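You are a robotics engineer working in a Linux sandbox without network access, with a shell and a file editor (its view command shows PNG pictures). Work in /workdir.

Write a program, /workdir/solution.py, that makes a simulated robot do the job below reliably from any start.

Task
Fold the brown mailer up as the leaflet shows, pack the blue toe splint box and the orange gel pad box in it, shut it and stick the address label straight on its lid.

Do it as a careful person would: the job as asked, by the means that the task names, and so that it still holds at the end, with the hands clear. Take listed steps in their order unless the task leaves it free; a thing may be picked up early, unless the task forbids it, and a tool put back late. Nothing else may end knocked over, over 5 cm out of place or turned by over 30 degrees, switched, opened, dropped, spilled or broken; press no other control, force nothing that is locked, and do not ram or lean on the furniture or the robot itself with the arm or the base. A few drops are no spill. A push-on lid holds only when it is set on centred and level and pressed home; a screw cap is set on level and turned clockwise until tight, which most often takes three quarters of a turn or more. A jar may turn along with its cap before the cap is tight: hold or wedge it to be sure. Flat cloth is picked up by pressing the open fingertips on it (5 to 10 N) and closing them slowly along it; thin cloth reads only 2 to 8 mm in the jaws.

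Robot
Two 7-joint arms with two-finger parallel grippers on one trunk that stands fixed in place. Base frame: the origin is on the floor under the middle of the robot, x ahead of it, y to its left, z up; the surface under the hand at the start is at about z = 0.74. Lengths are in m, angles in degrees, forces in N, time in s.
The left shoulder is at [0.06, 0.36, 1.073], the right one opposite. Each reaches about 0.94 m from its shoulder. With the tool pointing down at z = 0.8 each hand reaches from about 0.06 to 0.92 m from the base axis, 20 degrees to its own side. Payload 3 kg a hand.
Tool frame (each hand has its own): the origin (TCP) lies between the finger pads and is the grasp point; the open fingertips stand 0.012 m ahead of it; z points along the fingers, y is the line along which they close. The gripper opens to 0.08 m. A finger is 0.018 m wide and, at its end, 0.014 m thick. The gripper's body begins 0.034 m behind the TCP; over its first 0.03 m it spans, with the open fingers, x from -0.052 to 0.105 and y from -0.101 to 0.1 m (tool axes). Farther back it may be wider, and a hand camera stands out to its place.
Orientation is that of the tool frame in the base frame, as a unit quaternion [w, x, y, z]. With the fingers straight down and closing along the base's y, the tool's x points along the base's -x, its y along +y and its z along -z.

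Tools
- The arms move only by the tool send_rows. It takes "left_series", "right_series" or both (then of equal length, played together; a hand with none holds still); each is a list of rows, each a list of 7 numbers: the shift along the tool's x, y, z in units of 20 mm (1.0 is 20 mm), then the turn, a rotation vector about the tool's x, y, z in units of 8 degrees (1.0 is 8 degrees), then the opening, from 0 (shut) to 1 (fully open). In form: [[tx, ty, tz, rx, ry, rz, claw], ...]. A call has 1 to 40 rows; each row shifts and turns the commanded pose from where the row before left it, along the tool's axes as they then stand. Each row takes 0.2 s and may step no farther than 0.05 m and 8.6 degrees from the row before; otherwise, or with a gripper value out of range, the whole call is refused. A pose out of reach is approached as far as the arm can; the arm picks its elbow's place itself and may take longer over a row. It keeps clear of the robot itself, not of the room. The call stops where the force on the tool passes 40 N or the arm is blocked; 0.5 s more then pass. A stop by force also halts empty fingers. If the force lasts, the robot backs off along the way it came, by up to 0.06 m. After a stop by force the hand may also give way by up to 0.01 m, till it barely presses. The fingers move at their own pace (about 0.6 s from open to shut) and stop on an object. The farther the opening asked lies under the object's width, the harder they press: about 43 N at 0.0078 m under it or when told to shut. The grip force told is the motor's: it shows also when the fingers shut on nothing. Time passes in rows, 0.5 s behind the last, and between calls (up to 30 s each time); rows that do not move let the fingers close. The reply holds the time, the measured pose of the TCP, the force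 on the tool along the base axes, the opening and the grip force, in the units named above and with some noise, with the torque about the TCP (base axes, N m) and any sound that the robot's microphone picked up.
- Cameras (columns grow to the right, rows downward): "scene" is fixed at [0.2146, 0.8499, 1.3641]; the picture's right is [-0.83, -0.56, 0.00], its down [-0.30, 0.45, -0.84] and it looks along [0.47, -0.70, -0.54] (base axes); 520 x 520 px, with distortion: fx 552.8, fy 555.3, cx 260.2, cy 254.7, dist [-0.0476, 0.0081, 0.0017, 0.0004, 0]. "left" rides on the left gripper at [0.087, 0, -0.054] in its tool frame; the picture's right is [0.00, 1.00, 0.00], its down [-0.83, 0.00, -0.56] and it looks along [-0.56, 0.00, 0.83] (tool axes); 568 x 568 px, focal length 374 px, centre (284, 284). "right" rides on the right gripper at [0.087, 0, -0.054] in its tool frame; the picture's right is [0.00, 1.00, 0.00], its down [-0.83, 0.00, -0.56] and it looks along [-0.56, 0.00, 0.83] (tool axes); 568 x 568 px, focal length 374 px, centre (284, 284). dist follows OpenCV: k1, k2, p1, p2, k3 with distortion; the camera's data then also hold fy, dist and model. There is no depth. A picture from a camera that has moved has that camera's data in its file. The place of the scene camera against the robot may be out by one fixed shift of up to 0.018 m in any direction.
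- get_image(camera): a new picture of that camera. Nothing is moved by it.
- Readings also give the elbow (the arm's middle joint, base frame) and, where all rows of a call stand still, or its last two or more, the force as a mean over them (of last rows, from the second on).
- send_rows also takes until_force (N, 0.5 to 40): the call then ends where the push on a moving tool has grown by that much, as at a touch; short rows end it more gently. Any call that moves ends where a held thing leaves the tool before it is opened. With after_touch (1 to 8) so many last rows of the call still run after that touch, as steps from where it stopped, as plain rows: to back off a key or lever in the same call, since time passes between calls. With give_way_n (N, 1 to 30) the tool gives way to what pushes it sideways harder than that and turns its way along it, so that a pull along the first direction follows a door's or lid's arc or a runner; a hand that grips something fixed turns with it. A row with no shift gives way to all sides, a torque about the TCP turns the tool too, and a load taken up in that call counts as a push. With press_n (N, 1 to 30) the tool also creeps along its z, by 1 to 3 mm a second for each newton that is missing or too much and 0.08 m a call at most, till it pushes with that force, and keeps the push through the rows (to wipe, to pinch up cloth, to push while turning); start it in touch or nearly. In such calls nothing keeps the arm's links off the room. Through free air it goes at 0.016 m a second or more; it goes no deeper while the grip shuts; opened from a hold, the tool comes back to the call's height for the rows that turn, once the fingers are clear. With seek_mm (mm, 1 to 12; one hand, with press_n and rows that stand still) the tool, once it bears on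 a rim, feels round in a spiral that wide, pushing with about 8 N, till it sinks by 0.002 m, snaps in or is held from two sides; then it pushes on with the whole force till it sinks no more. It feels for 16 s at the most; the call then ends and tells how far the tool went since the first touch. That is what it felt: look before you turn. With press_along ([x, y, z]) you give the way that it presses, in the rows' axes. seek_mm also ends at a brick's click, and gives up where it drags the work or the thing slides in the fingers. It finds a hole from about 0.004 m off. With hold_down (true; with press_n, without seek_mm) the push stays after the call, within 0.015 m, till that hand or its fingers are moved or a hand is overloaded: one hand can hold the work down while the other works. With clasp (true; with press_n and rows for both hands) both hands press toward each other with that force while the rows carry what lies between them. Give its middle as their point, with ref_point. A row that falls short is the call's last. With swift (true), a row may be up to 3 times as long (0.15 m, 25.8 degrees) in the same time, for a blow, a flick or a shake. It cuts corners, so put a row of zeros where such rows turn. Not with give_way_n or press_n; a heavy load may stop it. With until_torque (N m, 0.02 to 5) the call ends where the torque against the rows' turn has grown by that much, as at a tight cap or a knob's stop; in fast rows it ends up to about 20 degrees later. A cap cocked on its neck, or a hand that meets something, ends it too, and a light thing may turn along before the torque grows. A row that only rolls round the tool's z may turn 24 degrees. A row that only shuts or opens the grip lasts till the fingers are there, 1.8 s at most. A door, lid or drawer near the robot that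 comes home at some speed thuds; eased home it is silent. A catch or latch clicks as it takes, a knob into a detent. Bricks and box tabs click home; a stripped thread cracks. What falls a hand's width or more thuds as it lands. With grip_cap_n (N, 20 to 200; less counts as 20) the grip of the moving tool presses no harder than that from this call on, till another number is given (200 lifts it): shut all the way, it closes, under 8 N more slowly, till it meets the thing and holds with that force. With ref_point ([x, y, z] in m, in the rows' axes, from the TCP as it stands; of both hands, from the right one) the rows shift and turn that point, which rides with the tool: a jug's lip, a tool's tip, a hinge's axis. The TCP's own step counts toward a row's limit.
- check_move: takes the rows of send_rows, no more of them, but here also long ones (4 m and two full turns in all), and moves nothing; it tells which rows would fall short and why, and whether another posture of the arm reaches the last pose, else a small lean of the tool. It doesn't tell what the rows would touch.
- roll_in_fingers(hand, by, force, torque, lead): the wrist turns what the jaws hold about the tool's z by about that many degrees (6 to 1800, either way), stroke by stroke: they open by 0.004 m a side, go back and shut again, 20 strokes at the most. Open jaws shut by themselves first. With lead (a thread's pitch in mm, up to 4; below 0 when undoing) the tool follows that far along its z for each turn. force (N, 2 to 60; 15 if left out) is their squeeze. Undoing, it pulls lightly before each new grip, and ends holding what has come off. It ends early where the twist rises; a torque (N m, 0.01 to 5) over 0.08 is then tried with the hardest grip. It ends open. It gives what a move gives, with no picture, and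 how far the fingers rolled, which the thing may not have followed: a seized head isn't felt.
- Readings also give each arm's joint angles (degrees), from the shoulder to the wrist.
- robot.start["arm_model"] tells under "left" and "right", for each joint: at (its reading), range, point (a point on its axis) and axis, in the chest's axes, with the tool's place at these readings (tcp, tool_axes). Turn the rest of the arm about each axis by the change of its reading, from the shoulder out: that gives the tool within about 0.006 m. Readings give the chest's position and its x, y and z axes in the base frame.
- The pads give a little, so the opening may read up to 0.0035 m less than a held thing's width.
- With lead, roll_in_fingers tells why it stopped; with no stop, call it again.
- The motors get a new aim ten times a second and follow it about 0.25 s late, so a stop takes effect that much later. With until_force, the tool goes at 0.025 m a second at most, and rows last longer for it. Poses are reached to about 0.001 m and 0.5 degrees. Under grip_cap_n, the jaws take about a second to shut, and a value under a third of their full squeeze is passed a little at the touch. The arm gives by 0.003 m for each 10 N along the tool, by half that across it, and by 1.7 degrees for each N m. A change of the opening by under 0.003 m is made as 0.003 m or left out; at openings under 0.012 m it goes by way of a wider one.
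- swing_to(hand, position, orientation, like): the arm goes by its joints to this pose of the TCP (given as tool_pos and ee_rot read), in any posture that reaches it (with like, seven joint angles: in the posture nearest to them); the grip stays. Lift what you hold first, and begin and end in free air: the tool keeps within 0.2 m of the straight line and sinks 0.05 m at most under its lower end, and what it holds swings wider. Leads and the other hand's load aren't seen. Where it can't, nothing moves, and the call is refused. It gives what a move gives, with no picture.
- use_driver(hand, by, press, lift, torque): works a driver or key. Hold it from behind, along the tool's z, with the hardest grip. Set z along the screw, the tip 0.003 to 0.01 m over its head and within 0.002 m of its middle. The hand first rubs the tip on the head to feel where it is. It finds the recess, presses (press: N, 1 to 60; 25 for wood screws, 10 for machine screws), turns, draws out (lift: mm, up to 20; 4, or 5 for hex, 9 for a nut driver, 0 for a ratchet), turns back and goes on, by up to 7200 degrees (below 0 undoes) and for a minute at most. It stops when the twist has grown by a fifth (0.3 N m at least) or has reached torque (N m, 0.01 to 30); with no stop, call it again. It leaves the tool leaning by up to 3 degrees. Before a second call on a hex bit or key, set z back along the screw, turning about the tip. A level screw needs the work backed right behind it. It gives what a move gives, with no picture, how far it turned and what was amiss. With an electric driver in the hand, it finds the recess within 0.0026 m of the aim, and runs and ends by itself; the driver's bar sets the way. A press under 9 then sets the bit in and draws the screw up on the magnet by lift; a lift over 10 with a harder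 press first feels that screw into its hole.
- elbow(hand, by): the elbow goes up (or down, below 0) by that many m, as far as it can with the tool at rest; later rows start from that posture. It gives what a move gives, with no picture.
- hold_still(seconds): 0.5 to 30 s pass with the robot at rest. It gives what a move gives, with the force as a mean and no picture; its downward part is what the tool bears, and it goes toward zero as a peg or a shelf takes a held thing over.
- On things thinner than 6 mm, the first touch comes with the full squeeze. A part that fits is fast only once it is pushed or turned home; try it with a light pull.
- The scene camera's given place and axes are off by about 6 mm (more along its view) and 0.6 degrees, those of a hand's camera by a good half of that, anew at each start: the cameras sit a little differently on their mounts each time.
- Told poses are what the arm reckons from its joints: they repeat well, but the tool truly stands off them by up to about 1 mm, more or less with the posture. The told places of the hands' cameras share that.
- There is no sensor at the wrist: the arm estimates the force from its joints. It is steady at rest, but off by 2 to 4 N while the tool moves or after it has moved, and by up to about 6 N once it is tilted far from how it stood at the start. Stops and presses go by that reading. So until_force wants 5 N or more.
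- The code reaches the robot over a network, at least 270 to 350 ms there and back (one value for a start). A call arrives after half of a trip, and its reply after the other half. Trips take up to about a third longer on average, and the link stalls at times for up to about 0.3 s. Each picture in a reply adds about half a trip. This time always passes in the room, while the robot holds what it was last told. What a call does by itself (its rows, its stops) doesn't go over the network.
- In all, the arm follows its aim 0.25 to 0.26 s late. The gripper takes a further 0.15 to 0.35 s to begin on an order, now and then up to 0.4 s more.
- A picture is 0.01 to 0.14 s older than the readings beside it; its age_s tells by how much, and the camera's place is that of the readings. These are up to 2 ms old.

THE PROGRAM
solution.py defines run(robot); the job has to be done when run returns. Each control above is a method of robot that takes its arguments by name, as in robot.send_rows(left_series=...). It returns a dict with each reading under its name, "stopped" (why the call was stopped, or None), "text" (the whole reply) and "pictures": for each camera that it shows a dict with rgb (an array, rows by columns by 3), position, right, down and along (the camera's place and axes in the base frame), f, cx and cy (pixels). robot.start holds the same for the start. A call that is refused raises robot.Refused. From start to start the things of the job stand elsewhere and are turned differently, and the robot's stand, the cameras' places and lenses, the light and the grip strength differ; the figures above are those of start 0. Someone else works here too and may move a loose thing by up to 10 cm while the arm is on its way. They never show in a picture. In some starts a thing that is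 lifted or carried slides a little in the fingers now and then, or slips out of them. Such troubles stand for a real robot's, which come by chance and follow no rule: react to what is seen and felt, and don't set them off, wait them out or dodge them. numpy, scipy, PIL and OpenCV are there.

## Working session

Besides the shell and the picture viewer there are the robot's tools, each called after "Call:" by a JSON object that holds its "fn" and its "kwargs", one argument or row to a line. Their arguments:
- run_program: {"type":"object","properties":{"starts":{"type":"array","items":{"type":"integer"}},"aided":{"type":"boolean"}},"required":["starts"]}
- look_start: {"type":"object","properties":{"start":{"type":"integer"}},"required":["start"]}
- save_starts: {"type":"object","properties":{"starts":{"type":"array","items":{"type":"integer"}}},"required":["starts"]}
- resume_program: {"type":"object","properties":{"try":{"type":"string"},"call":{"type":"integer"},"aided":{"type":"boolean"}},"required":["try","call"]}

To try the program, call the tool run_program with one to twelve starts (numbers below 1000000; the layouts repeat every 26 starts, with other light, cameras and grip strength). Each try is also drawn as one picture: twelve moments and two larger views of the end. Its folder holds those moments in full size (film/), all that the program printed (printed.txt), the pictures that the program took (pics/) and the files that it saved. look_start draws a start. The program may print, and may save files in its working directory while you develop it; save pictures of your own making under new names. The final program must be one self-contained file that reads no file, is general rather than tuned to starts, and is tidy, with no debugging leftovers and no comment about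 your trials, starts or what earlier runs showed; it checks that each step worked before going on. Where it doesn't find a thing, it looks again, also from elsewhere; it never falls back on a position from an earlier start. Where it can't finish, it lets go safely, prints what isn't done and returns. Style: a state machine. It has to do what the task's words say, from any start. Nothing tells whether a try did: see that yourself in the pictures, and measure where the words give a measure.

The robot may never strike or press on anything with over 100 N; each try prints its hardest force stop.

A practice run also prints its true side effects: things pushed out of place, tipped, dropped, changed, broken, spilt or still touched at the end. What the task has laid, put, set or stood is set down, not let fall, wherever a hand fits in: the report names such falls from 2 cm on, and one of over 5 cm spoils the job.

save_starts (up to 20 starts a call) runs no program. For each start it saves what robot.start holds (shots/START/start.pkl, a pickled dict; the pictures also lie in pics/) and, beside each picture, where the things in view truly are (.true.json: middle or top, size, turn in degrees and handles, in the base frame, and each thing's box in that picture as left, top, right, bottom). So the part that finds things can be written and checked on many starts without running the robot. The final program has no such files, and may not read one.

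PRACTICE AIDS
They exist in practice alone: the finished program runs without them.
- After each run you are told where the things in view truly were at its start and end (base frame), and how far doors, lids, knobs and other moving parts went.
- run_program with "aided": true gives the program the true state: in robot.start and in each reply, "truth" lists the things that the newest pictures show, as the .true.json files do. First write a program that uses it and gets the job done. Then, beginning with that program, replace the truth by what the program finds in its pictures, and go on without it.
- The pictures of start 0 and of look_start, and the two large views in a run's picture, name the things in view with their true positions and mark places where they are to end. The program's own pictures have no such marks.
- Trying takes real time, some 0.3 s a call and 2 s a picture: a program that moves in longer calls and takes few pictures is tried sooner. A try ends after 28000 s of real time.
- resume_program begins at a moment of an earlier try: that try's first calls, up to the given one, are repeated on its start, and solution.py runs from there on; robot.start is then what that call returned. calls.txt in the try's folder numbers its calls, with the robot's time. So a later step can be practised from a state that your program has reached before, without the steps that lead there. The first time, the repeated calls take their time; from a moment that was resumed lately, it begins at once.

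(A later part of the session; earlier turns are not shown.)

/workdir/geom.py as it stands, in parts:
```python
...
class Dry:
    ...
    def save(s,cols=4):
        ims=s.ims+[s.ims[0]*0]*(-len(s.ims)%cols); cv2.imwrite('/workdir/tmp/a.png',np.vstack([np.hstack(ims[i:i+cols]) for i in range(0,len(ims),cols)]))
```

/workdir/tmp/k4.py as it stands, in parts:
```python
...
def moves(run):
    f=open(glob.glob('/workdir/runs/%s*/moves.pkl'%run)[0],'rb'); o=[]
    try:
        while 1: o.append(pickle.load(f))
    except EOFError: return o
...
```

View /workdir/tmp/b.png

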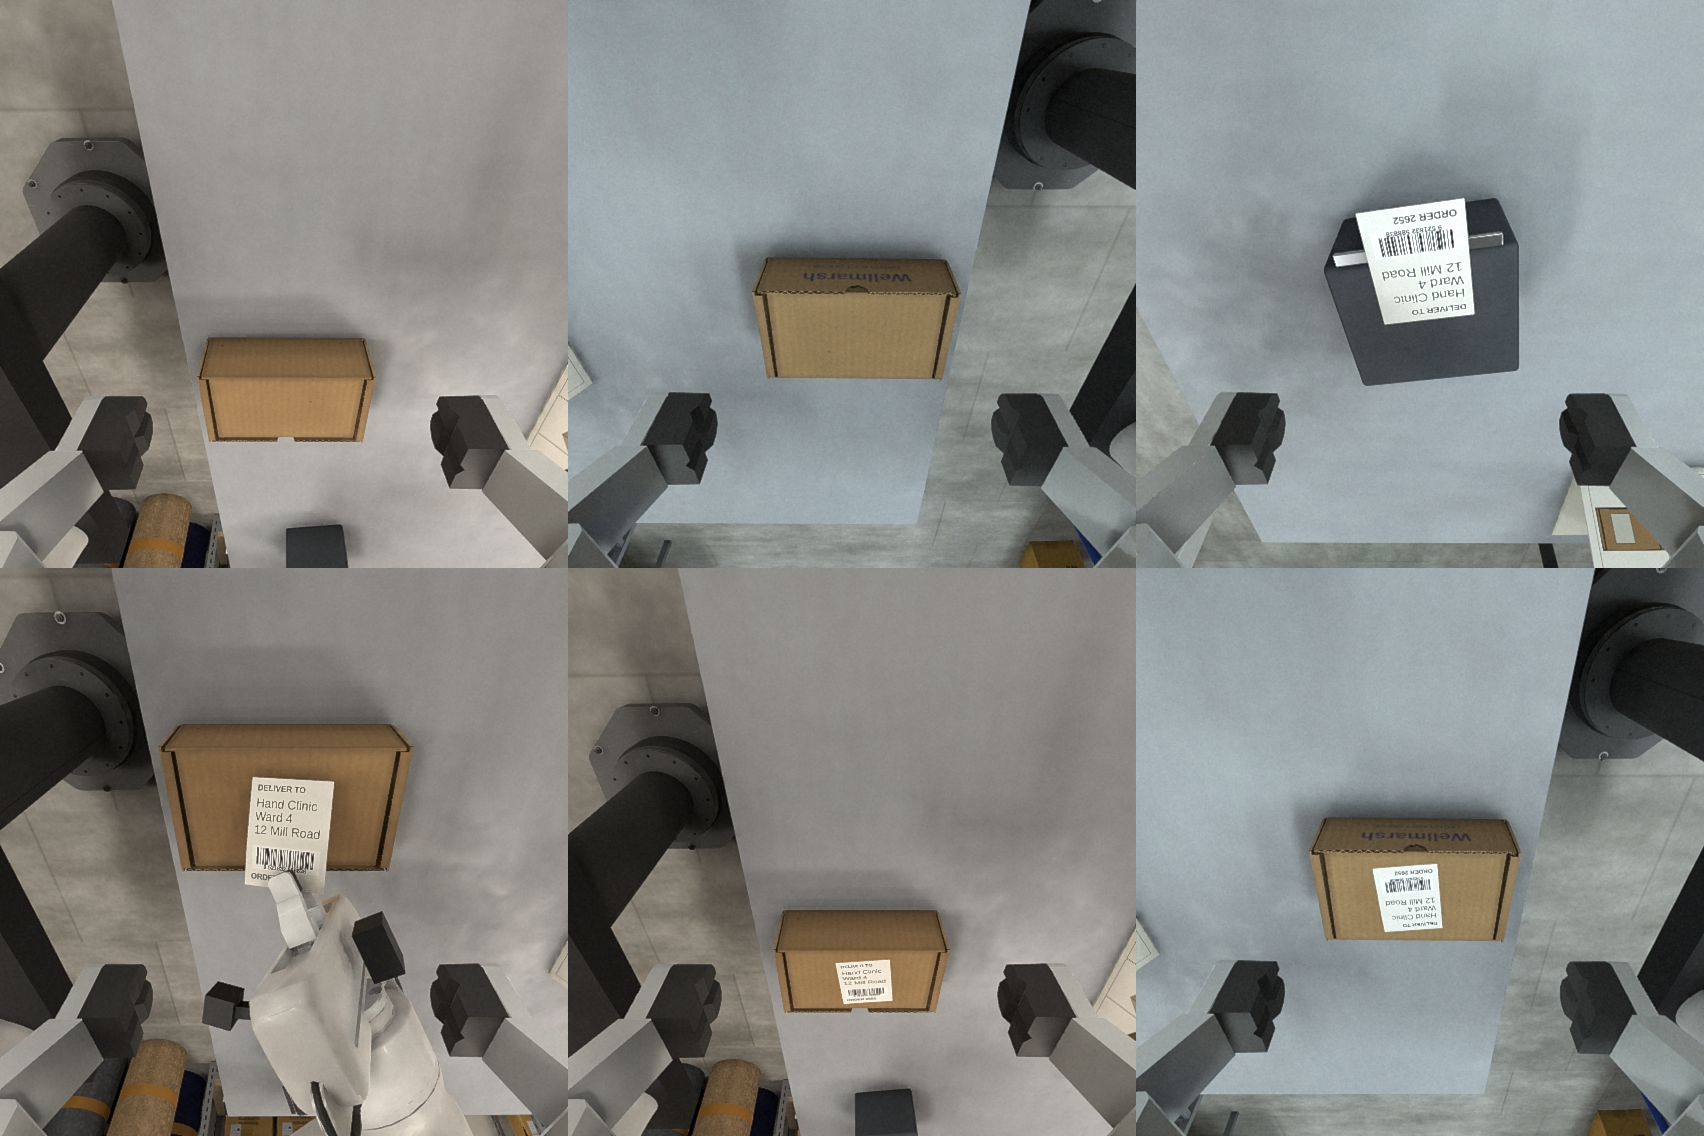

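View /workdir/tmp/a.png

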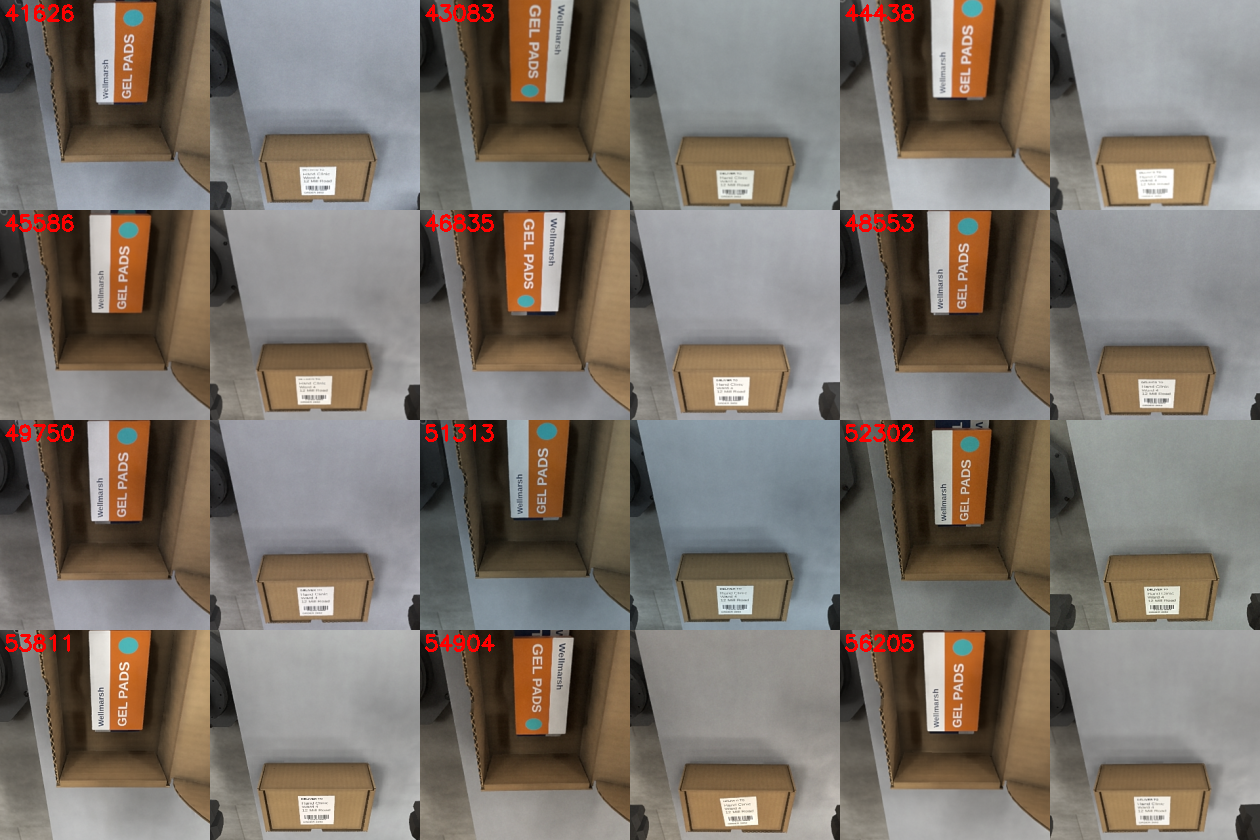

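Call:
{"fn": "resume_program", "kwargs": {
  "try": "114_start54904",
  "call": 434
}}

```text
start 54904: the program ran to its end; ended at 1014 s after 3 calls; force stops 1, the hardest at 40 N; side effects: parcel label is still touched; parcel lid is still touched; picture: runs/115_start54904/film.png
truly, at the start (base frame, m): brown mailer middle [0.641, -0.143, 0.741], turned 27.0 degrees; blue toe splint box middle [0.525, 0.372, 0.749], turned 16.0 degrees; brown mailer inside top [0.639, -0.139, 0.743], turned 27.0 degrees; orange gel pad box middle [0.485, 0.219, 0.748], turned -16.0 degrees; address label middle [0.54, -0.392, 0.815], turned -81.0 degrees; brown mailer tuck flap middle [0.524, 0.083, 0.741], turned to -0.0 degrees (shut 90.0, open 0.0); brown mailer lid middle [0.561, 0.01, 0.741], turned to -0.0 degrees (shut 90.0, open 0.0); brown mailer right lid wing middle [0.654, 0.059, 0.741], turned to 0.0 degrees (shut 90.0, open 0.0); brown mailer left lid wing middle [0.469, -0.037, 0.741], turned to 0.0 degrees (shut 90.0, open 0.0); label feeder middle [0.582, -0.385, 0.777], turned -81.0 degrees; brown mailer left inner wall middle [0.472, -0.231, 0.741], turned to 0.0 degrees (shut 90.0, open 0.0); brown mailer left wall top middle [0.501, -0.216, 0.741], turned to 0.0 degrees (shut 90.0, open 0.0); brown mailer left outer wall middle [0.531, -0.2, 0.741], turned to -0.0 degrees (shut 90.0, open 0.0); brown mailer left front ear middle [0.579, -0.272, 0.741], turned to -0.0 degrees (shut 90.0, open 0.0); brown mailer back wall middle [0.601, -0.065, 0.741], turned to -0.0 degrees (shut 90.0, open 0.0); brown mailer left back ear middle [0.5, -0.12, 0.741], turned to 0.0 degrees (shut 90.0, open 0.0)
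truly, at the end (base frame, m): brown mailer middle [0.526, 0.098, 0.741], turned -1.0 degrees; address label middle [0.526, 0.102, 0.812], turned 0.0 degrees; brown mailer lid middle [0.526, 0.098, 0.8], turned to 91.2 degrees (shut 90.0, open 0.0); brown mailer back wall middle [0.526, 0.154, 0.772], turned to 91.2 degrees (shut 90.0, open 0.0); brown mailer tuck flap middle [0.525, 0.044, 0.771], turned to 88.4 degrees (shut 90.0, open 0.0); brown mailer front wall middle [0.525, 0.041, 0.772], turned to 89.2 degrees (shut 90.0, open 0.0); brown mailer right wall top middle [0.616, 0.097, 0.803], turned to 86.5 degrees (shut 90.0, open 0.0); brown mailer left wall top middle [0.435, 0.099, 0.803], turned to 89.8 degrees (shut 90.0, open 0.0); brown mailer left lid wing middle [0.443, 0.099, 0.778], turned to 89.0 degrees (shut 90.0, open 0.0); brown mailer left inner wall middle [0.439, 0.099, 0.773], turned to 89.5 degrees (shut 90.0, open 0.0); brown mailer right inner wall middle [0.612, 0.097, 0.773], turned to 92.8 degrees (shut 90.0, open 0.0); brown mailer left outer wall middle [0.432, 0.099, 0.772], turned to 89.5 degrees (shut 90.0, open 0.0); brown mailer left front ear middle [0.435, 0.067, 0.771], turned to 89.5 degrees (shut 90.0, open 0.0); leaflet middle [0.977, 0.025, 0.873], turned -88.0 degrees
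truly, parts that move: brown mailer tuck flap turns from 90 (shut) to 0 (open) degrees: -0 at the start, -0 to 161.8 on the way, 88.4 at the end; brown mailer lid turns from 90 (shut) to 0 (open) degrees: -0 at the start, -113.4 to 91.4 on the way, 91.2 at the end; brown mailer right lid wing turns from 90 (shut) to 0 (open) degrees: 0 at the start, 0 to 149 on the way, 89 at the end; brown mailer left lid wing turns from 90 (shut) to 0 (open) degrees: 0 at the start, 0 to 149.6 on the way, 89 at the end; brown mailer left inner wall turns from 90 (shut) to 0 (open) degrees: 0 at the start, 0 to 102.2 on the way, 89.5 at the end; brown mailer left wall top turns from 90 (shut) to 0 (open) degrees: 0 at the start, 0 to 98.7 on the way, 89.8 at the end; brown mailer left outer wall turns from 90 (shut) to 0 (open) degrees: -0 at the start, -0.4 to 90.4 on the way, 89.5 at the end; brown mailer left front ear turns from 90 (shut) to 0 (open) degrees: -0 at the start, -0 to 149.9 on the way, 89.5 at the end
time: 1012.7
left_tool_pos: [0.526, 0.1304, 0.8187]
left_ee_rot: [0.152, 0.694, 0.687, -0.153]
left_force: [-0.2, 0.9, -0.5]
left_mean force: [0.02, 0.69, -0.18]
left_moment: [-0.13, -0.1, -0.01]
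left_opening: 0.0
left_grasp_force: 0.0
left_joint angles: [-7.6, 24.5, 31.4, 136.0, 38.4, 17.7, -106.4]
left_elbow: [0.2591, 0.3431, 1.3311]
right_tool_pos: [0.5281, 0.0695, 0.8297]
right_ee_rot: [-0.13, -0.228, 0.836, 0.482]
right_force: [-3.6, 0.9, 9.4]
right_mean force: [-2.29, 0.7, 5.38]
right_moment: [0.24, 0.2, -0.15]
right_opening: 0.0278
right_grasp_force: 0.1
right_joint angles: [8.3, 44.7, 24.5, 103.5, 55.7, 55.4, -45.1]
right_elbow: [0.328, -0.2859, 1.245]
right joints allow a turn about the tool's z of: [170.0, -220.0]
chest position: [-0.0003, 0.0002, 1.0729]
chest axes: [[1.0, 0.0, 0.0003], [0.0, 1.0, -0.0001], [-0.0003, 0.0001, 1.0]]
stops so far: 1, the hardest at 40 N
```

```bash
cd /workdir && cat > solution.py <<'EOF'
def run(robot):
    print(robot.start.get('text'))
EOF
python3 - <<'EOF'
from PIL import Image
d='/workdir/runs/115_start54904/'
im=Image.new('RGB',(568*3,568))
for i,k in enumerate(('scene','left','right')): im.paste(Image.open(d+'p_'+k+'.png'),(568*(i%3),0))
im.save('/workdir/tmp/b.png')
EOF
```

```text
(no output)
```

View /workdir/tmp/b.png

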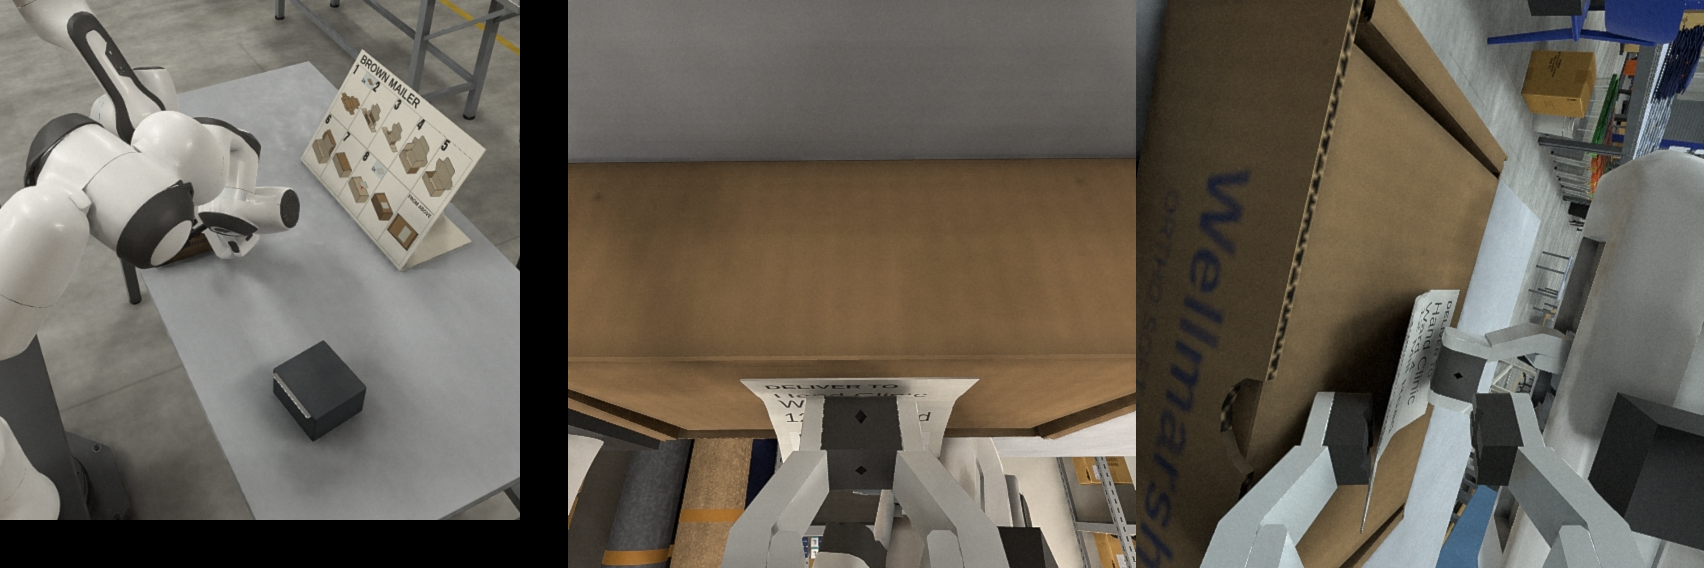

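Call:
{"fn": "resume_program", "kwargs": {
  "try": "114_start54904",
  "call": 433
}}

```text
start 54904: the program ran to its end; ended at 1011 s after 0 calls; force stops 1, the hardest at 40 N; side effects: parcel label is still touched; picture: runs/116_start54904/film.png
truly, at the start (base frame, m): brown mailer middle [0.641, -0.143, 0.741], turned 27.0 degrees; blue toe splint box middle [0.525, 0.372, 0.749], turned 16.0 degrees; brown mailer inside top [0.639, -0.139, 0.743], turned 27.0 degrees; orange gel pad box middle [0.485, 0.219, 0.748], turned -16.0 degrees; address label middle [0.54, -0.392, 0.815], turned -81.0 degrees; brown mailer tuck flap middle [0.524, 0.083, 0.741], turned to -0.0 degrees (shut 90.0, open 0.0); brown mailer lid middle [0.561, 0.01, 0.741], turned to -0.0 degrees (shut 90.0, open 0.0); brown mailer right lid wing middle [0.654, 0.059, 0.741], turned to 0.0 degrees (shut 90.0, open 0.0); brown mailer left lid wing middle [0.469, -0.037, 0.741], turned to 0.0 degrees (shut 90.0, open 0.0); label feeder middle [0.582, -0.385, 0.777], turned -81.0 degrees; brown mailer left inner wall middle [0.472, -0.231, 0.741], turned to 0.0 degrees (shut 90.0, open 0.0); brown mailer left wall top middle [0.501, -0.216, 0.741], turned to 0.0 degrees (shut 90.0, open 0.0); brown mailer left outer wall middle [0.531, -0.2, 0.741], turned to -0.0 degrees (shut 90.0, open 0.0); brown mailer left front ear middle [0.579, -0.272, 0.741], turned to -0.0 degrees (shut 90.0, open 0.0); brown mailer back wall middle [0.601, -0.065, 0.741], turned to -0.0 degrees (shut 90.0, open 0.0); brown mailer left back ear middle [0.5, -0.12, 0.741], turned to 0.0 degrees (shut 90.0, open 0.0)
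truly, at the end (base frame, m): brown mailer middle [0.525, 0.098, 0.741], turned -1.0 degrees; blue toe splint box middle [0.526, 0.102, 0.752], turned -1.0 degrees; brown mailer inside top [0.525, 0.102, 0.743], turned -1.0 degrees; orange gel pad box middle [0.527, 0.102, 0.769], turned -1.0 degrees; address label middle [0.525, 0.103, 0.814], turned 0.0 degrees; brown mailer lid middle [0.525, 0.099, 0.8], turned to 91.2 degrees (shut 90.0, open 0.0); brown mailer back wall middle [0.526, 0.154, 0.772], turned to 91.2 degrees (shut 90.0, open 0.0); brown mailer tuck flap middle [0.525, 0.044, 0.771], turned to 88.4 degrees (shut 90.0, open 0.0); brown mailer front wall middle [0.525, 0.041, 0.772], turned to 89.2 degrees (shut 90.0, open 0.0); brown mailer right wall top middle [0.615, 0.097, 0.803], turned to 86.5 degrees (shut 90.0, open 0.0); brown mailer right lid wing middle [0.607, 0.098, 0.778], turned to 89.0 degrees (shut 90.0, open 0.0); brown mailer left wall top middle [0.435, 0.099, 0.803], turned to 89.8 degrees (shut 90.0, open 0.0); brown mailer left lid wing middle [0.443, 0.1, 0.778], turned to 89.0 degrees (shut 90.0, open 0.0); brown mailer right front ear middle [0.615, 0.066, 0.771], turned to 89.5 degrees (shut 90.0, open 0.0); brown mailer right inner wall middle [0.611, 0.097, 0.773], turned to 92.8 degrees (shut 90.0, open 0.0); brown mailer right back ear middle [0.615, 0.128, 0.77], turned to 89.5 degrees (shut 90.0, open 0.0)
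truly, parts that move: brown mailer tuck flap turns from 90 (shut) to 0 (open) degrees: -0 at the start, -0 to 161.8 on the way, 88.4 at the end; brown mailer lid turns from 90 (shut) to 0 (open) degrees: -0 at the start, -113.4 to 91.4 on the way, 91.2 at the end; brown mailer right lid wing turns from 90 (shut) to 0 (open) degrees: 0 at the start, 0 to 149 on the way, 89 at the end; brown mailer left lid wing turns from 90 (shut) to 0 (open) degrees: 0 at the start, 0 to 149.6 on the way, 89 at the end; brown mailer left inner wall turns from 90 (shut) to 0 (open) degrees: 0 at the start, 0 to 102.2 on the way, 89.5 at the end; brown mailer left wall top turns from 90 (shut) to 0 (open) degrees: 0 at the start, 0 to 98.7 on the way, 89.8 at the end; brown mailer left outer wall turns from 90 (shut) to 0 (open) degrees: -0 at the start, -0.4 to 90.4 on the way, 89.5 at the end; brown mailer left front ear turns from 90 (shut) to 0 (open) degrees: -0 at the start, -0 to 149.9 on the way, 89.5 at the end
time: 1011.3
left_tool_pos: [0.5262, 0.1305, 0.8184]
left_ee_rot: [0.152, 0.694, 0.687, -0.153]
left_force: [-0.2, 0.7, 0.9]
left_moment: [-0.1, -0.1, 0.01]
left_opening: 0.0
left_grasp_force: 0.1
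left_joint angles: [-7.6, 24.5, 31.4, 136.0, 38.4, 17.6, -106.4]
left_elbow: [0.2588, 0.343, 1.331]
right_tool_pos: [0.5292, 0.0671, 0.8247]
right_ee_rot: [-0.13, -0.226, 0.837, 0.481]
right_force: [-0.1, 0.4, -0.6]
right_moment: [0.08, 0.13, 0.04]
right_opening: 0.0087
right_grasp_force: 0.1
right_joint angles: [8.3, 45.1, 24.2, 103.4, 55.5, 55.2, -45.2]
right_elbow: [0.329, -0.2859, 1.2429]
left joints allow a turn about the tool's z of: [180.0, -240.0]
right joints allow a turn about the tool's z of: [170.0, -220.0]
chest position: [0.0, 0.0002, 1.0729]
chest axes: [[1.0, 0.0, 0.0], [0.0, 1.0, -0.0001], [0.0, 0.0001, 1.0]]
stops so far: 1, the hardest at 40 N
stopped in row 2 (left hand): the force on the tool passed its limit at 40 N (the readings are from after the stop); the commanded pose is now the measured one
```

Call:
{"fn": "resume_program", "kwargs": {
  "try": "114_start54904",
  "call": 432
}}

```text
start 54904: the program ran to its end; ended at 1010 s after 0 calls; force stops 0; side effects: parcel label is still touched; picture: runs/117_start54904/film.png
truly, at the start (base frame, m): brown mailer middle [0.641, -0.143, 0.741], turned 27.0 degrees; blue toe splint box middle [0.525, 0.372, 0.749], turned 16.0 degrees; brown mailer inside top [0.639, -0.139, 0.743], turned 27.0 degrees; orange gel pad box middle [0.485, 0.219, 0.748], turned -16.0 degrees; address label middle [0.54, -0.392, 0.815], turned -81.0 degrees; brown mailer tuck flap middle [0.524, 0.083, 0.741], turned to -0.0 degrees (shut 90.0, open 0.0); brown mailer lid middle [0.561, 0.01, 0.741], turned to -0.0 degrees (shut 90.0, open 0.0); brown mailer right lid wing middle [0.654, 0.059, 0.741], turned to 0.0 degrees (shut 90.0, open 0.0); brown mailer left lid wing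 middle [0.469, -0.037, 0.741], turned to 0.0 degrees (shut 90.0, open 0.0); label feeder middle [0.582, -0.385, 0.777], turned -81.0 degrees; brown mailer left inner wall middle [0.472, -0.231, 0.741], turned to 0.0 degrees (shut 90.0, open 0.0); brown mailer left wall top middle [0.501, -0.216, 0.741], turned to 0.0 degrees (shut 90.0, open 0.0); brown mailer left outer wall middle [0.531, -0.2, 0.741], turned to -0.0 degrees (shut 90.0, open 0.0); brown mailer left front ear middle [0.579, -0.272, 0.741], turned to -0.0 degrees (shut 90.0, open 0.0); brown mailer back wall middle [0.601, -0.065, 0.741], turned to -0.0 degrees (shut 90.0, open 0.0); brown mailer left back ear middle [0.5, -0.12, 0.741], turned to 0.0 degrees (shut 90.0, open 0.0)
truly, at the end (base frame, m): brown mailer middle [0.525, 0.098, 0.741], turned -1.0 degrees; blue toe splint box middle [0.526, 0.102, 0.752], turned -1.0 degrees; brown mailer inside top [0.525, 0.102, 0.743], turned -1.0 degrees; orange gel pad box middle [0.527, 0.102, 0.769], turned -1.0 degrees; address label middle [0.526, 0.103, 0.817], turned 3.0 degrees; brown mailer lid middle [0.525, 0.099, 0.8], turned to 91.4 degrees (shut 90.0, open 0.0); brown mailer back wall middle [0.526, 0.154, 0.772], turned to 91.0 degrees (shut 90.0, open 0.0); brown mailer tuck flap middle [0.525, 0.045, 0.771], turned to 88.2 degrees (shut 90.0, open 0.0); brown mailer front wall middle [0.525, 0.041, 0.772], turned to 89.4 degrees (shut 90.0, open 0.0); brown mailer right wall top middle [0.615, 0.098, 0.803], turned to 86.5 degrees (shut 90.0, open 0.0); brown mailer right lid wing middle [0.607, 0.098, 0.778], turned to 89.0 degrees (shut 90.0, open 0.0); brown mailer left wall top middle [0.435, 0.099, 0.803], turned to 89.8 degrees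 (shut 90.0, open 0.0); brown mailer left lid wing middle [0.443, 0.1, 0.778], turned to 89.0 degrees (shut 90.0, open 0.0); brown mailer right front ear middle [0.615, 0.066, 0.771], turned to 89.5 degrees (shut 90.0, open 0.0); brown mailer right inner wall middle [0.611, 0.098, 0.773], turned to 92.8 degrees (shut 90.0, open 0.0); brown mailer right back ear middle [0.615, 0.128, 0.77], turned to 89.5 degrees (shut 90.0, open 0.0)
truly, parts that move: brown mailer tuck flap turns from 90 (shut) to 0 (open) degrees: -0 at the start, -0 to 161.8 on the way, 88.2 at the end; brown mailer lid turns from 90 (shut) to 0 (open) degrees: -0 at the start, -113.4 to 91.4 on the way, 91.4 at the end; brown mailer right lid wing turns from 90 (shut) to 0 (open) degrees: 0 at the start, 0 to 149 on the way, 89 at the end; brown mailer left lid wing turns from 90 (shut) to 0 (open) degrees: 0 at the start, 0 to 149.6 on the way, 89 at the end; brown mailer left inner wall turns from 90 (shut) to 0 (open) degrees: 0 at the start, 0 to 102.2 on the way, 89.5 at the end; brown mailer left wall top turns from 90 (shut) to 0 (open) degrees: 0 at the start, 0 to 98.7 on the way, 89.8 at the end; brown mailer left outer wall turns from 90 (shut) to 0 (open) degrees: -0 at the start, -0.4 to 90.4 on the way, 89.5 at the end; brown mailer left front ear turns from 90 (shut) to 0 (open) degrees: -0 at the start, -0 to 149.9 on the way, 89.5 at the end
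time: 1010.1
left_tool_pos: [0.5259, 0.1295, 0.8218]
left_ee_rot: [0.153, 0.696, 0.685, -0.152]
left_force: [-3.8, 0.5, 11.3]
left_moment: [-0.2, -0.09, 0.03]
left_opening: 0.0
left_grasp_force: 21.7
left_joint angles: [-7.7, 24.0, 31.6, 136.1, 38.5, 17.8, -106.4]
left_elbow: [0.2568, 0.343, 1.333]
right_tool_pos: [0.5293, 0.0673, 0.8245]
right_ee_rot: [-0.13, -0.224, 0.837, 0.483]
right_force: [1.2, 1.7, -0.6]
right_moment: [0.05, 0.38, 0.01]
right_opening: 0.0005
right_grasp_force: 27.6
right_joint angles: [8.2, 45.3, 24.3, 103.3, 55.8, 55.3, -45.4]
right_elbow: [0.33, -0.2869, 1.2419]
left joints allow a turn about the tool's z of: [180.0, -240.0]
chest position: [-0.0002, 0.0001, 1.0729]
chest axes: [[1.0, 0.0, 0.0003], [0.0, 1.0, 0.0], [-0.0003, 0.0, 1.0]]
```

```bash
cd /workdir && cat dev.py | head -80; ls runs/*/trace.txt | wc -l; grep -l LABEL runs/*/trace.txt | wc -l; grep -n "LABEL" runs/113_start37791/trace.txt | tail -12; grep -n "LABEL_" src/2_vision.py src/3_plan.py | head
```

```text
"""development harness: logs, snapshots and resumes for prog.py"""
import numpy as np, cv2, pickle, glob, os, time, traceback, builtins
import prog as P
np.set_printoptions(precision=1,suppress=True,linewidth=200)
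def log(*a,f='log.txt'):
    with open(f,'a') as o: builtins.print(*a,file=o)
def trace(*a): log(*a,f='trace.txt')
def both(*a): log(*a); trace('##',*a)
NAMES={'front wall':'front','back wall':'back','lid':'lid','tuck flap':'tuck'}
for s,n in ((1,'right'),(-1,'left')):
    for a,b in (('front ear','front ear'),('back ear','back ear'),('lid wing','wing'),('outer wall','outer'),('wall top','top'),('inner wall','inner')): NAMES[n+' '+a]=(b,s)
def short(k): return k if isinstance(k,str) else ('R' if k[1]>0 else 'L')+''.join(w[:3] if i else w[0] if ' ' in k[0] else w for i,w in enumerate(k[0].split()))
FINE=[1.5]
GOOD={'blue':'blue toe splint box','orange':'orange gel pad box'}
class Proxy:
    def __init__(s,robot):
        s.r=robot; s.start=robot.start; s.Refused=robot.Refused; s.truth={}; s.age={}; s.t=robot.start.get('time',0); s.shown={}; s.take(robot.start); s.job=None; s.n=0
    def take(s,r):
        s.t=r.get('time',s.t)
        for t in r.get('truth') or []: s.truth[t['name']]=t; s.age[t['name']]=s.t
    def angles(s): return {k:s.truth['brown mailer '+n]['now'] for n,k in NAMES.items() if 'brown mailer '+n in s.truth}
    def pose(s):
        m=s.truth.get('brown mailer'); return m and (m['centre'][0]*1000,m['centre'][1]*1000,m['yaw'],m['tilt'])
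    def call(s,name,**kw):
        r=getattr(s.r,name)(**kw); s.take(r); s.n+=1
        if name not in('get_image','check_move'):
            with open('moves.pkl','ab') as o: pickle.dump((name,kw,{k:v for k,v in r.items() if k not in('pictures','truth')}),o)
        if name in('send_rows','hold_still','swing_to','elbow'):
            o='%6.1f %s'%(s.t,'wait' if name=='hold_still' else '')
            fr=s.job and s.job.mailer and P.frame_of(s.job.mailer)
            for h in P.HANDS:
                if h+'_series' in kw or kw.get('hand')==h or name=='hold_still' and np.linalg.norm(r[h+'_force'])>4:
                    w,x,y,z=r[h+'_ee_rot']; tip=np.array(r[h+'_tool_pos'])+0.012*P.Rotation.from_quat([x,y,z,w]).as_matrix()[:,2]; F=np.array(r[h+'_force'])
                    if fr: tip=fr.of(tip); F=F@fr.axes
                    else: tip=tip*1000
                    o+=' %s%d (%.0f %.0f %.0f) F(%.0f %.0f %.0f) g%.1f'%(h[0].upper(),len(kw.get(h+'_series',())),*tip,*F,r[h+'_opening']*1000)
                    J=np.array(r[h+'_joint angles'])
                    if np.abs(J-s.shown.get(h,0)).max()>12: o+=' J'+','.join('%.0f'%x for x in J); s.shown[h]=J
            a=s.angles()
            for k,v in a.items():
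                if abs(v-s.shown.get(k,0))>=FINE[0]: o+=(' %s=%.0f' if FINE[0]>1 else ' %s=%.1f')%(short(k),v); s.shown[k]=v
            p=s.pose()
            if p and p!=s.shown.get('p'): o+=' M(%.0f %.0f %.0f t%.0f)'%p; s.shown['p']=p
            trace(o)
            for l in r['text'].split('\n'):
                if not l.startswith(('left_','right_','chest','time','stopped: None','stops so','left joints','right joints')) and l.strip(): both('  %.0f TEXT'%s.t,l[:220])
        if r.get('stopped') and 'limit' in r['stopped']: [s.r.get_image(camera=c) for c in ('scene','left','right')]
        if name=='check_move': trace('check',r['text'][:150])
        return r
    def __getattr__(s,name):
        if name.startswith('__'): raise AttributeError(name)
        return lambda **kw: s.call(name,**kw)
def install(R):
    os.makedirs('views',exist_ok=True); os.makedirs('snap',exist_ok=True); count=[0]; init=P.View.__init__
    def view(self,eyes,hand,picture,solids):
        init(self,eyes,hand,picture,solids); count[0]+=1; self.id=count[0]
        pickle.dump((hand,{**picture,'rgb':cv2.imencode('.png',picture['rgb'])[1]},solids,dict(eyes.mount),dict(eyes.white),dict(R.truth),{k:R.t-v for k,v in R.age.items()}),open('views/%03d.pkl'%self.id,'wb'))
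    P.View.__init__=view
    shares=[]; fit=P.fit
    def fit2(*a,**k):
        r=fit(*a,**k); shares.append(r[1]); return r
    P.fit=fit2
    def err(s,t,m=360): return 'NONE' if not s else '(%.0f %.0f %.1f)'%(s['x'],s['y'],s['yaw']) if not t else 'e(%.1f %.1f %.1f)'%(s['x']-t['centre'][0]*1000,s['y']-t['centre'][1]*1000,P.wrap(s['yaw']-t['yaw'],0,m))
    def ids(views): return ','.join(v.hand[0]+str(v.id) for v in views)
    def wrapfn(name,show):
        f=getattr(P,name)
        def g(views,*a):
            del shares[:]; t0=time.process_time(); r=f(views,*a)
            with open('looks.pkl','ab') as o: pickle.dump((name,[v.id for v in views],a,r),o)
            both('  %.0f %s %s q%s %.1fs'%(R.t,name[:5] if name[0]=='t' else name[5:],ids(views),'/'.join('%.2f'%q for q in shares[-3:]),time.process_time()-t0),show(r,*a)); return r
        setattr(P,name,g)
    def mailer(r,state,fresh):
        if not r: return 'NONE'
        a=R.angles(); old=lambda k:'?' if R.t-R.age['brown mailer '+[n for n in NAMES if NAMES[n]==k][0]]>4 else ''
        return '(%.0f %.0f %.1f) '%(r['x'],r['y'],P.wrap(r['yaw']))+(err(r,R.truth['brown mailer']) if R.truth else '')+''.join(' %s %.0f/%s'%(short(k),r[k],'%.0f%s'%(a[k],old(k)) if k in a else '-') for k in r if k in fresh or k in a and abs(a[k]-r[k])>8 and not old(k))
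    wrapfn('track_mailer',mailer)
    wrapfn('find_good',lambda r,n,*a:n+' '+err(r,R.truth.get(GOOD[n]),180))
    wrapfn('find_label',lambda r,*a:err(r,R.truth.get('address label')))
    wrapfn('label_over_lid',lambda r,f,*a:'NONE' if not r else 'dev(%.1f %.1f %.1f) droop %.0f '%(*f.of(P.frame_of(r).centre)[:2],r['yaw']-f.yaw,r['droop'])+err(r,R.truth.get('address label')))
    wrapfn('find_feeder',lambda r,*a:err(r,None))
70
25
src/2_vision.py:114:LABEL_SIZE, LABEL_HEIGHT = (60, 80), 75
src/2_vision.py:115:LABEL_OUT = 48              # from the middle of the feeder's body to that of the label
src/2_vision.py:116:LABEL_GRIP = 28             # from the middle of the label to where it is pinched
src/2_vision.py:408:            front = np.array([frame.at(u, v, LABEL_HEIGHT) for u in range(-20, 21, 5) for v in range(-50, -14, 5)])
src/2_vision.py:421:    state, share = fit(slab(*LABEL_SIZE, LABEL_HEIGHT, LABEL_HEIGHT + 0.2), views, masks,
src/2_vision.py:422:                       state_of(Frame(frame.at(0, -LABEL_OUT), frame.yaw)), {'x': 5, 'y': 5, 'yaw': 3}, (10, 5, 3))
src/2_vision.py:429:    panel = None, (0, -LABEL_GRIP), ray(90 + skew), oblong(-30, 30, -40, 40)
src/3_plan.py:248:    pose = partial(tab_pose, Frame(label.at(0, -LABEL_GRIP), label.yaw + skew), camera)
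src/3_plan.py:253:def laying_paths(mailer, skew, camera, grip=(0, -LABEL_GRIP)):
```

```bash
cd /workdir && cat > tmp/lab.py <<'EOF'
import pickle,glob,numpy as np
from scipy.spatial.transform import Rotation
def load(f):
    o=[]
    with open(f,'rb') as h:
        while True:
            try:o.append(pickle.load(h))
            except EOFError:return o
def w(r):
    q=r['left_ee_rot'];A=Rotation.from_quat([*q[1:],q[0]]).as_matrix()
    return ((np.array(r['left_tool_pos'])+A@[.009,0,.012])[2]-.74)*1000
for f in sorted(glob.glob('runs/*/moves.pkl')):
    M=load(f)
    for i,(n,k,r) in enumerate(M):
        if n=='send_rows' and 'right_series' in k and 'left_series' in k and abs(k['right_series'][0][6]-.3)<1e-6 and M[i-1][2]['right_opening']<.002 and 55<w(r)<75:
            q=r['right_ee_rot'];A=Rotation.from_quat([*q[1:],q[0]]).as_matrix()
            print(f[5:-10],'skew %4.0f'%(np.degrees(np.arctan2(A[1,2],A[0,2]))-90),' | '.join('n%d w%.1f F%s'%(len(M[j][1].get('left_series',())),w(M[j][2]),np.round(M[j][2]['left_force']).astype(int).tolist()) for j in range(i-2,i+1)),'R',np.round(M[i-2][2]['right_force']),np.round(M[i-1][2]['right_force']))
EOF
python3 tmp/lab.py
```

```text
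(no output)
```

```bash
cd /workdir && ls runs/*/moves.pkl; for f in $(grep -l "DAB" runs/*/trace.txt); do echo == $f; grep -B9 -m1 "DAB" $f | cut -c1-170; done | tail -130
```

```text
runs/073_start9/moves.pkl
runs/074_start9/moves.pkl
runs/075_start9/moves.pkl
runs/076_start9/moves.pkl
runs/077_start0/moves.pkl
runs/077_start1/moves.pkl
runs/077_start3/moves.pkl
runs/077_start4/moves.pkl
runs/078_start0/moves.pkl
runs/079_start0/moves.pkl
runs/080_start0/moves.pkl
runs/081_start0/moves.pkl
runs/082_start1/moves.pkl
runs/082_start2/moves.pkl
runs/082_start3/moves.pkl
runs/082_start4/moves.pkl
runs/083_start0/moves.pkl
runs/083_start1/moves.pkl
runs/083_start10/moves.pkl
runs/083_start11/moves.pkl
runs/083_start12/moves.pkl
runs/083_start2/moves.pkl
runs/083_start4/moves.pkl
runs/083_start5/moves.pkl
runs/083_start6/moves.pkl
runs/083_start7/moves.pkl
runs/083_start8/moves.pkl
runs/083_start9/moves.pkl
runs/084_start4/moves.pkl
runs/085_start26/moves.pkl
runs/085_start27/moves.pkl
runs/085_start28/moves.pkl
runs/085_start30/moves.pkl
runs/085_start31/moves.pkl
runs/085_start32/moves.pkl
runs/085_start33/moves.pkl
runs/085_start34/moves.pkl
runs/085_start35/moves.pkl
runs/085_start36/moves.pkl
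runs/085_start37/moves.pkl
runs/085_start38/moves.pkl
runs/086_start33/moves.pkl
runs/087_start33/moves.pkl
runs/088_start35/moves.pkl
runs/089_start35/moves.pkl
runs/092_start13/moves.pkl
runs/092_start14/moves.pkl
runs/095_start16/moves.pkl
runs/095_start5013/moves.pkl
runs/096_start16/moves.pkl
runs/096_start21/moves.pkl
runs/096_start8/moves.pkl
runs/096_start9/moves.pkl
runs/100_start4/moves.pkl
runs/100_start9/moves.pkl
runs/102_start20285/moves.pkl
runs/103_start20285/moves.pkl
runs/104_start20285/moves.pkl
runs/105_start20285/moves.pkl
runs/106_start9/moves.pkl
runs/107_start9/moves.pkl
runs/108_start9/moves.pkl
runs/109_start9/moves.pkl
runs/112_start37791/moves.pkl
runs/113_start37791/moves.pkl
##   1031 _over_lid l75 q0.82 0.0s dev(-0.5 0.6 2.0) droop -33 e(-0.1 5.6 4.2)
1033.8  R3 (1 -17 108) F(1 -0 -3) g0.4
1037.0  R12 (-1 -25 78) F(-0 -1 -2) g0.4
1041.1  L16 (-0 22 74) F(1 1 -1) g0.0 J-7,23,31,137,41,18,-108
1043.0  L5 (0 22 69) F(-3 -0 9) g0.0
1048.1  L15 (0 21 67) F(-3 -1 7) g0.0 R15 (-7 -43 90) F(3 -1 -1) g23.8
1049.7  L4 (0 21 67) F(-3 -1 7) g0.0 R4 (-29 -116 160) F(2 -0 -2) g23.8 J-46,69,67,124,-141,-1,-33
1051.0  L2 (-0 22 79) F(-1 0 -3) g0.0
## == DAB t1051.0 real 2621 
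== runs/083_start8/trace.txt
##   958 track l73 q0.98 0.2s (574 93 0.2) e(0.5 0.2 0.2) Rfear 79/90 Rinner 85/96 Linner 82/91
##   958 _over_lid l73 q0.83 0.0s dev(-0.5 2.6 2.7) droop -38 e(-0.5 7.1 4.9)
 960.6  R3 (2 -19 107) F(1 1 2) g0.4
 963.9  R12 (0 -27 78) F(0 1 2) g0.4
 967.9  L16 (1 22 74) F(1 0 1) g0.0 J9,26,14,126,44,26,-109
 969.8  L5 (1 22 69) F(-3 1 13) g0.0
 974.7  L14 (1 22 67) F(-3 1 10) g0.0 R14 (-6 -45 89) F(0 1 1) g24.1 M(575 93 0 t0)
 976.4  L4 (1 22 67) F(-2 1 9) g0.0 R4 (-29 -116 159) F(0 0 1) g24.1 J-42,65,62,116,-138,-8,-33
 977.6  L2 (1 21 79) F(-1 1 1) g0.0
## == DAB t977.6 real 2500 
== runs/083_start9/trace.txt
##   934 _over_lid l64 q0.77 0.0s dev(0.3 -1.1 -0.3) droop -34 e(1.2 4.6 -0.5)
 936.5  R3 (0 -15 107) F(-0 1 -2) g0.4
 939.8  R12 (0 -22 78) F(-0 0 -2) g0.4
 943.9  L16 (0 22 73) F(0 0 2) g0.0 J10,22,15,134,50,23,-114
 945.7  L5 (0 22 67) F(-1 -0 9) g0.0
 946.8  L1 (0 22 67) F(-3 -1 13) g0.0
 951.6  L14 (0 22 67) F(-2 -0 14) g0.0 R14 (0 -42 89) F(-0 -1 -2) g23.8
 953.3  L4 (0 22 67) F(-2 0 12) g0.0 R4 (0 -117 159) F(-1 1 -2) g23.8 J14,19,12,129,91,48,-52
 954.6  L2 (-0 22 77) F(0 -0 1) g0.0
## == DAB t954.6 real 2406 
== runs/085_start26/trace.txt
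##   1007 track l71 q0.91 0.2s (530 96 -0.0) e(1.0 0.9 -0.0) Rinner 86/97 Ltop 104/88 Linner 102/91
##   1007 _over_lid l71 q0.82 0.0s dev(-1.8 5.6 -0.8) droop -35 e(1.5 7.7 -0.7)
1009.3  R3 (3 -23 107) F(1 0 1) g0.4
1012.6  R12 (3 -30 79) F(1 1 2) g0.4
1017.4  L16 (1 24 74) F(1 2 1) g0.0 J10,22,16,134,50,22,-113
1019.0  L4 (0 25 68) F(-1 1 8) g0.0
1022.7  L14 (1 25 68) F(-1 1 8) g0.0 R14 (3 -49 89) F(1 -0 1) g23.8
1024.4  L4 (1 25 68) F(-0 2 8) g0.0 R4 (4 -125 160) F(1 1 0) g23.8 J-56,83,73,132,-51,18,-141
1025.6  L2 (0 25 80) F(1 -1 1) g0.0
## == DAB t1025.6 real 2438 
== runs/085_start28/trace.txt
##   1056 track l77 q0.98 0.2s (529 98 -0.6) e(0.4 0.0 0.4) Rfear 79/90 Rtop 88/79 Rinner 85/101
##   1056 _over_lid l77 q0.86 0.0s dev(1.1 -0.7 2.5) droop -31 e(-1.7 4.7 -4.1)
1058.9  R3 (-4 -16 108) F(-1 0 1) g0.5
1062.1  R12 (-1 -23 78) F(-1 1 2) g0.5
1067.0  L16 (1 24 74) F(0 1 3) g0.0 J9,22,16,134,50,23,-114
1068.7  L4 (1 24 70) F(-4 1 13) g0.0
1072.3  L14 (0 24 67) F(-1 0 6) g0.0 R14 (8 -40 88) F(-2 1 2) g23.9
1074.0  L4 (0 24 67) F(-1 1 7) g0.0 R4 (42 -106 160) F(-1 1 0) g23.9
1075.3  L2 (-0 25 80) F(0 -1 0) g0.0
## == DAB t1075.3 real 2612 
== runs/085_start30/trace.txt
##   1029 track l69 q0.94 0.2s (574 94 -1.2) e(1.0 -1.0 -0.2) Rtop 88/78 Rinner 86/101
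##   1029 _over_lid l69 q0.81 0.0s dev(2.8 1.3 -0.8) droop -34 e(3.0 5.0 1.1)
1031.5  R3 (-0 -17 106) F(-1 1 -0) g0.3
1034.8  R12 (-2 -24 77) F(-2 2 0) g0.3
1039.6  L16 (1 25 74) F(-1 -0 1) g0.0 J8,26,14,126,42,26,-108
1041.2  L4 (1 25 69) F(-3 0 10) g0.0
1044.8  L14 (1 25 67) F(-3 1 8) g0.0 R14 (-7 -44 88) F(-2 3 -2) g24.5
1046.5  L4 (1 25 67) F(-2 1 7) g0.0 R4 (-26 -116 158) F(-1 2 -2) g24.5 J-40,64,59,116,-131,-12,-41
1047.8  L2 (1 25 80) F(-0 -1 0) g0.0
## == DAB t1047.8 real 2620 
== runs/085_start31/trace.txt
##   1087 track l87 q0.90 0.2s (522 99 0.9) e(-0.5 -0.8 -0.1) Rinner 83/92 Linner 83/91
##   1087 _over_lid l87 q0.79 0.0s dev(0.9 0.1 0.0) droop -32 e(-1.1 4.6 -0.0)
1089.3  R3 (1 -15 108) F(-0 -0 -2) g0.3
1092.6  R12 (1 -23 79) F(2 -2 -1) g0.3
1096.7  L16 (1 26 74) F(-0 2 -0) g0.0 J-6,23,31,137,40,17,-106
1098.4  L4 (1 27 67) F(-0 -1 6) g0.0
1102.2  L15 (1 27 67) F(1 -1 6) g0.0 R15 (1 -43 89) F(0 0 -1) g23.5
1103.9  L4 (1 27 67) F(1 -0 6) g0.0 R4 (0 -118 159) F(0 -2 -1) g23.5 J3,19,22,130,88,46,-52
1105.1  L2 (1 27 79) F(-0 0 -1) g0.0
## == DAB t1105.1 real 2631 
== runs/085_start32/trace.txt
##   1026 track l79 q0.96 0.2s (526 97 0.2) e(1.0 -0.9 0.2) Rinner 84/93
##   1026 _over_lid l79 q0.77 0.0s dev(1.0 -2.0 0.0) droop -32 e(1.0 4.9 0.4)
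1028.6  R3 (-0 -15 106) F(1 -0 3) g0.3
1031.9  R12 (-0 -22 77) F(1 -2 3) g0.3
1035.9  L16 (-2 26 73) F(1 0 2) g0.0 J10,21,15,135,51,22,-113
1037.7  L4 (-1 26 67) F(-1 -1 11) g0.0
1041.5  L15 (-1 26 67) F(-1 -1 10) g0.0 R15 (-1 -41 88) F(3 -1 4) g23.6
1043.1  L4 (-1 26 67) F(-1 -1 10) g0.0 R4 (-1 -116 159) F(3 -1 2) g23.6 J13,18,12,130,90,49,-52
1044.4  L2 (-1 26 80) F(0 0 -0) g0.0
## == DAB t1044.4 real 2532 
== runs/085_start34/trace.txt
##   1050 track l77 q0.94 0.2s (577 95 0.4) e(0.4 -0.4 0.4) Rinner 88/100
##   1050 _over_lid l77 q0.90 0.0s dev(2.3 -0.1 -0.5) droop -31 e(1.6 3.9 1.9)
1052.1  R3 (-1 -16 108) F(-2 1 -1) g0.4
1055.4  R12 (-2 -22 79) F(-2 -1 -1) g0.4
1060.2  L16 (-0 26 73) F(-1 3 2) g0.0 J7,26,16,126,41,24,-107
1061.8  L4 (-1 26 69) F(-3 3 12) g0.0
1065.5  L14 (-1 26 68) F(-2 3 10) g0.0 R14 (-7 -41 90) F(-1 0 -3) g23.9 M(578 95 0 t0)
1067.1  L4 (-1 26 68) F(-2 4 10) g0.0 R4 (-26 -115 160) F(-2 -0 -2) g23.9 J-37,63,59,110,-142,-15,-28
1068.4  L2 (-1 26 79) F(-1 3 -0) g0.0
## == DAB t1068.4 real 2597 
== runs/085_start36/trace.txt
##   1034 _over_lid l84 q0.80 0.0s dev(0.7 0.4 -0.4) droop -32 e(-1.0 4.6 -2.1)
1037.0  R3 (-2 -16 108) F(-0 0 3) g0.4
1040.2  R12 (1 -24 79) F(-0 -0 3) g0.4
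1044.3  L16 (1 25 73) F(-2 0 -1) g0.0 J3,25,15,128,43,27,-112
1045.9  L4 (2 25 70) F(-7 -1 11) g0.0
1047.0  L1 (2 25 70) F(-4 -3 9) g0.0
1050.8  L15 (1 26 68) F(-4 -2 7) g0.0 R15 (5 -42 89) F(1 1 2) g24.1
1052.4  L4 (1 26 68) F(-4 -1 6) g0.0 R4 (25 -114 160) F(-0 2 -1) g24.1
1053.7  L2 (2 26 81) F(-2 0 0) g0.0 M(579 136 0 t0)
## == DAB t1053.7 real 2492 
== runs/085_start37/trace.txt
##   1033 track l83 q0.97 0.2s (524 95 0.6) e(-0.5 -1.1 -0.4) Rtop 87/76 Rinner 85/103 Linner 82/92
##   1033 _over_lid l83 q0.93 0.0s dev(1.6 -0.7 0.2) droop -34 e(0.6 5.4 1.8)
1035.0  R3 (1 -15 107) F(1 -2 -2) g0.5
1038.3  R12 (-1 -23 78) F(0 -1 -1) g0.5
1042.3  L16 (-0 25 74) F(2 2 1) g0.0 J-7,23,31,136,41,17,-106
1044.0  L4 (1 25 69) F(-2 1 13) g0.0
1047.7  L14 (1 25 68) F(-1 1 10) g0.0 R14 (-6 -41 89) F(1 -2 -2) g24.4
1049.3  L4 (1 25 68) F(-1 1 9) g0.0 R4 (-26 -113 160) F(2 -3 -3) g24.4 J-46,67,65,123,-141,-5,-34
1050.6  L2 (0 26 80) F(1 1 2) g0.0
## == DAB t1050.6 real 2498 
== runs/085_start38/trace.txt
##   1014 track l78 q0.92 0.2s (524 95 1.7) e(-0.5 0.5 -0.3)
##   1014 _over_lid l78 q0.81 0.0s dev(2.2 -1.5 -0.1) droop -31 e(-0.9 5.3 0.5)
1017.0  R3 (-1 -14 108) F(1 0 -0) g0.3
1021.0  R12 (-1 -21 78) F(1 0 -0) g0.3
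1025.2  L16 (1 27 75) F(-0 -2 -1) g0.0 J11,21,15,135,53,22,-114
1026.9  L4 (0 27 68) F(-1 -3 6) g0.0
1030.8  L15 (0 27 68) F(-1 -3 6) g0.0 R15 (-1 -41 89) F(3 -1 -2) g24.1 M(525 95 1 t0)
1032.5  L4 (0 27 68) F(-1 -1 6) g0.0 R4 (-1 -116 160) F(3 -2 -1) g24.1 J6,19,18,129,87,48,-51
1034.5  L2 (0 27 80) F(-1 -1 -0) g0.0
## == DAB t1034.5 real 2450 
```

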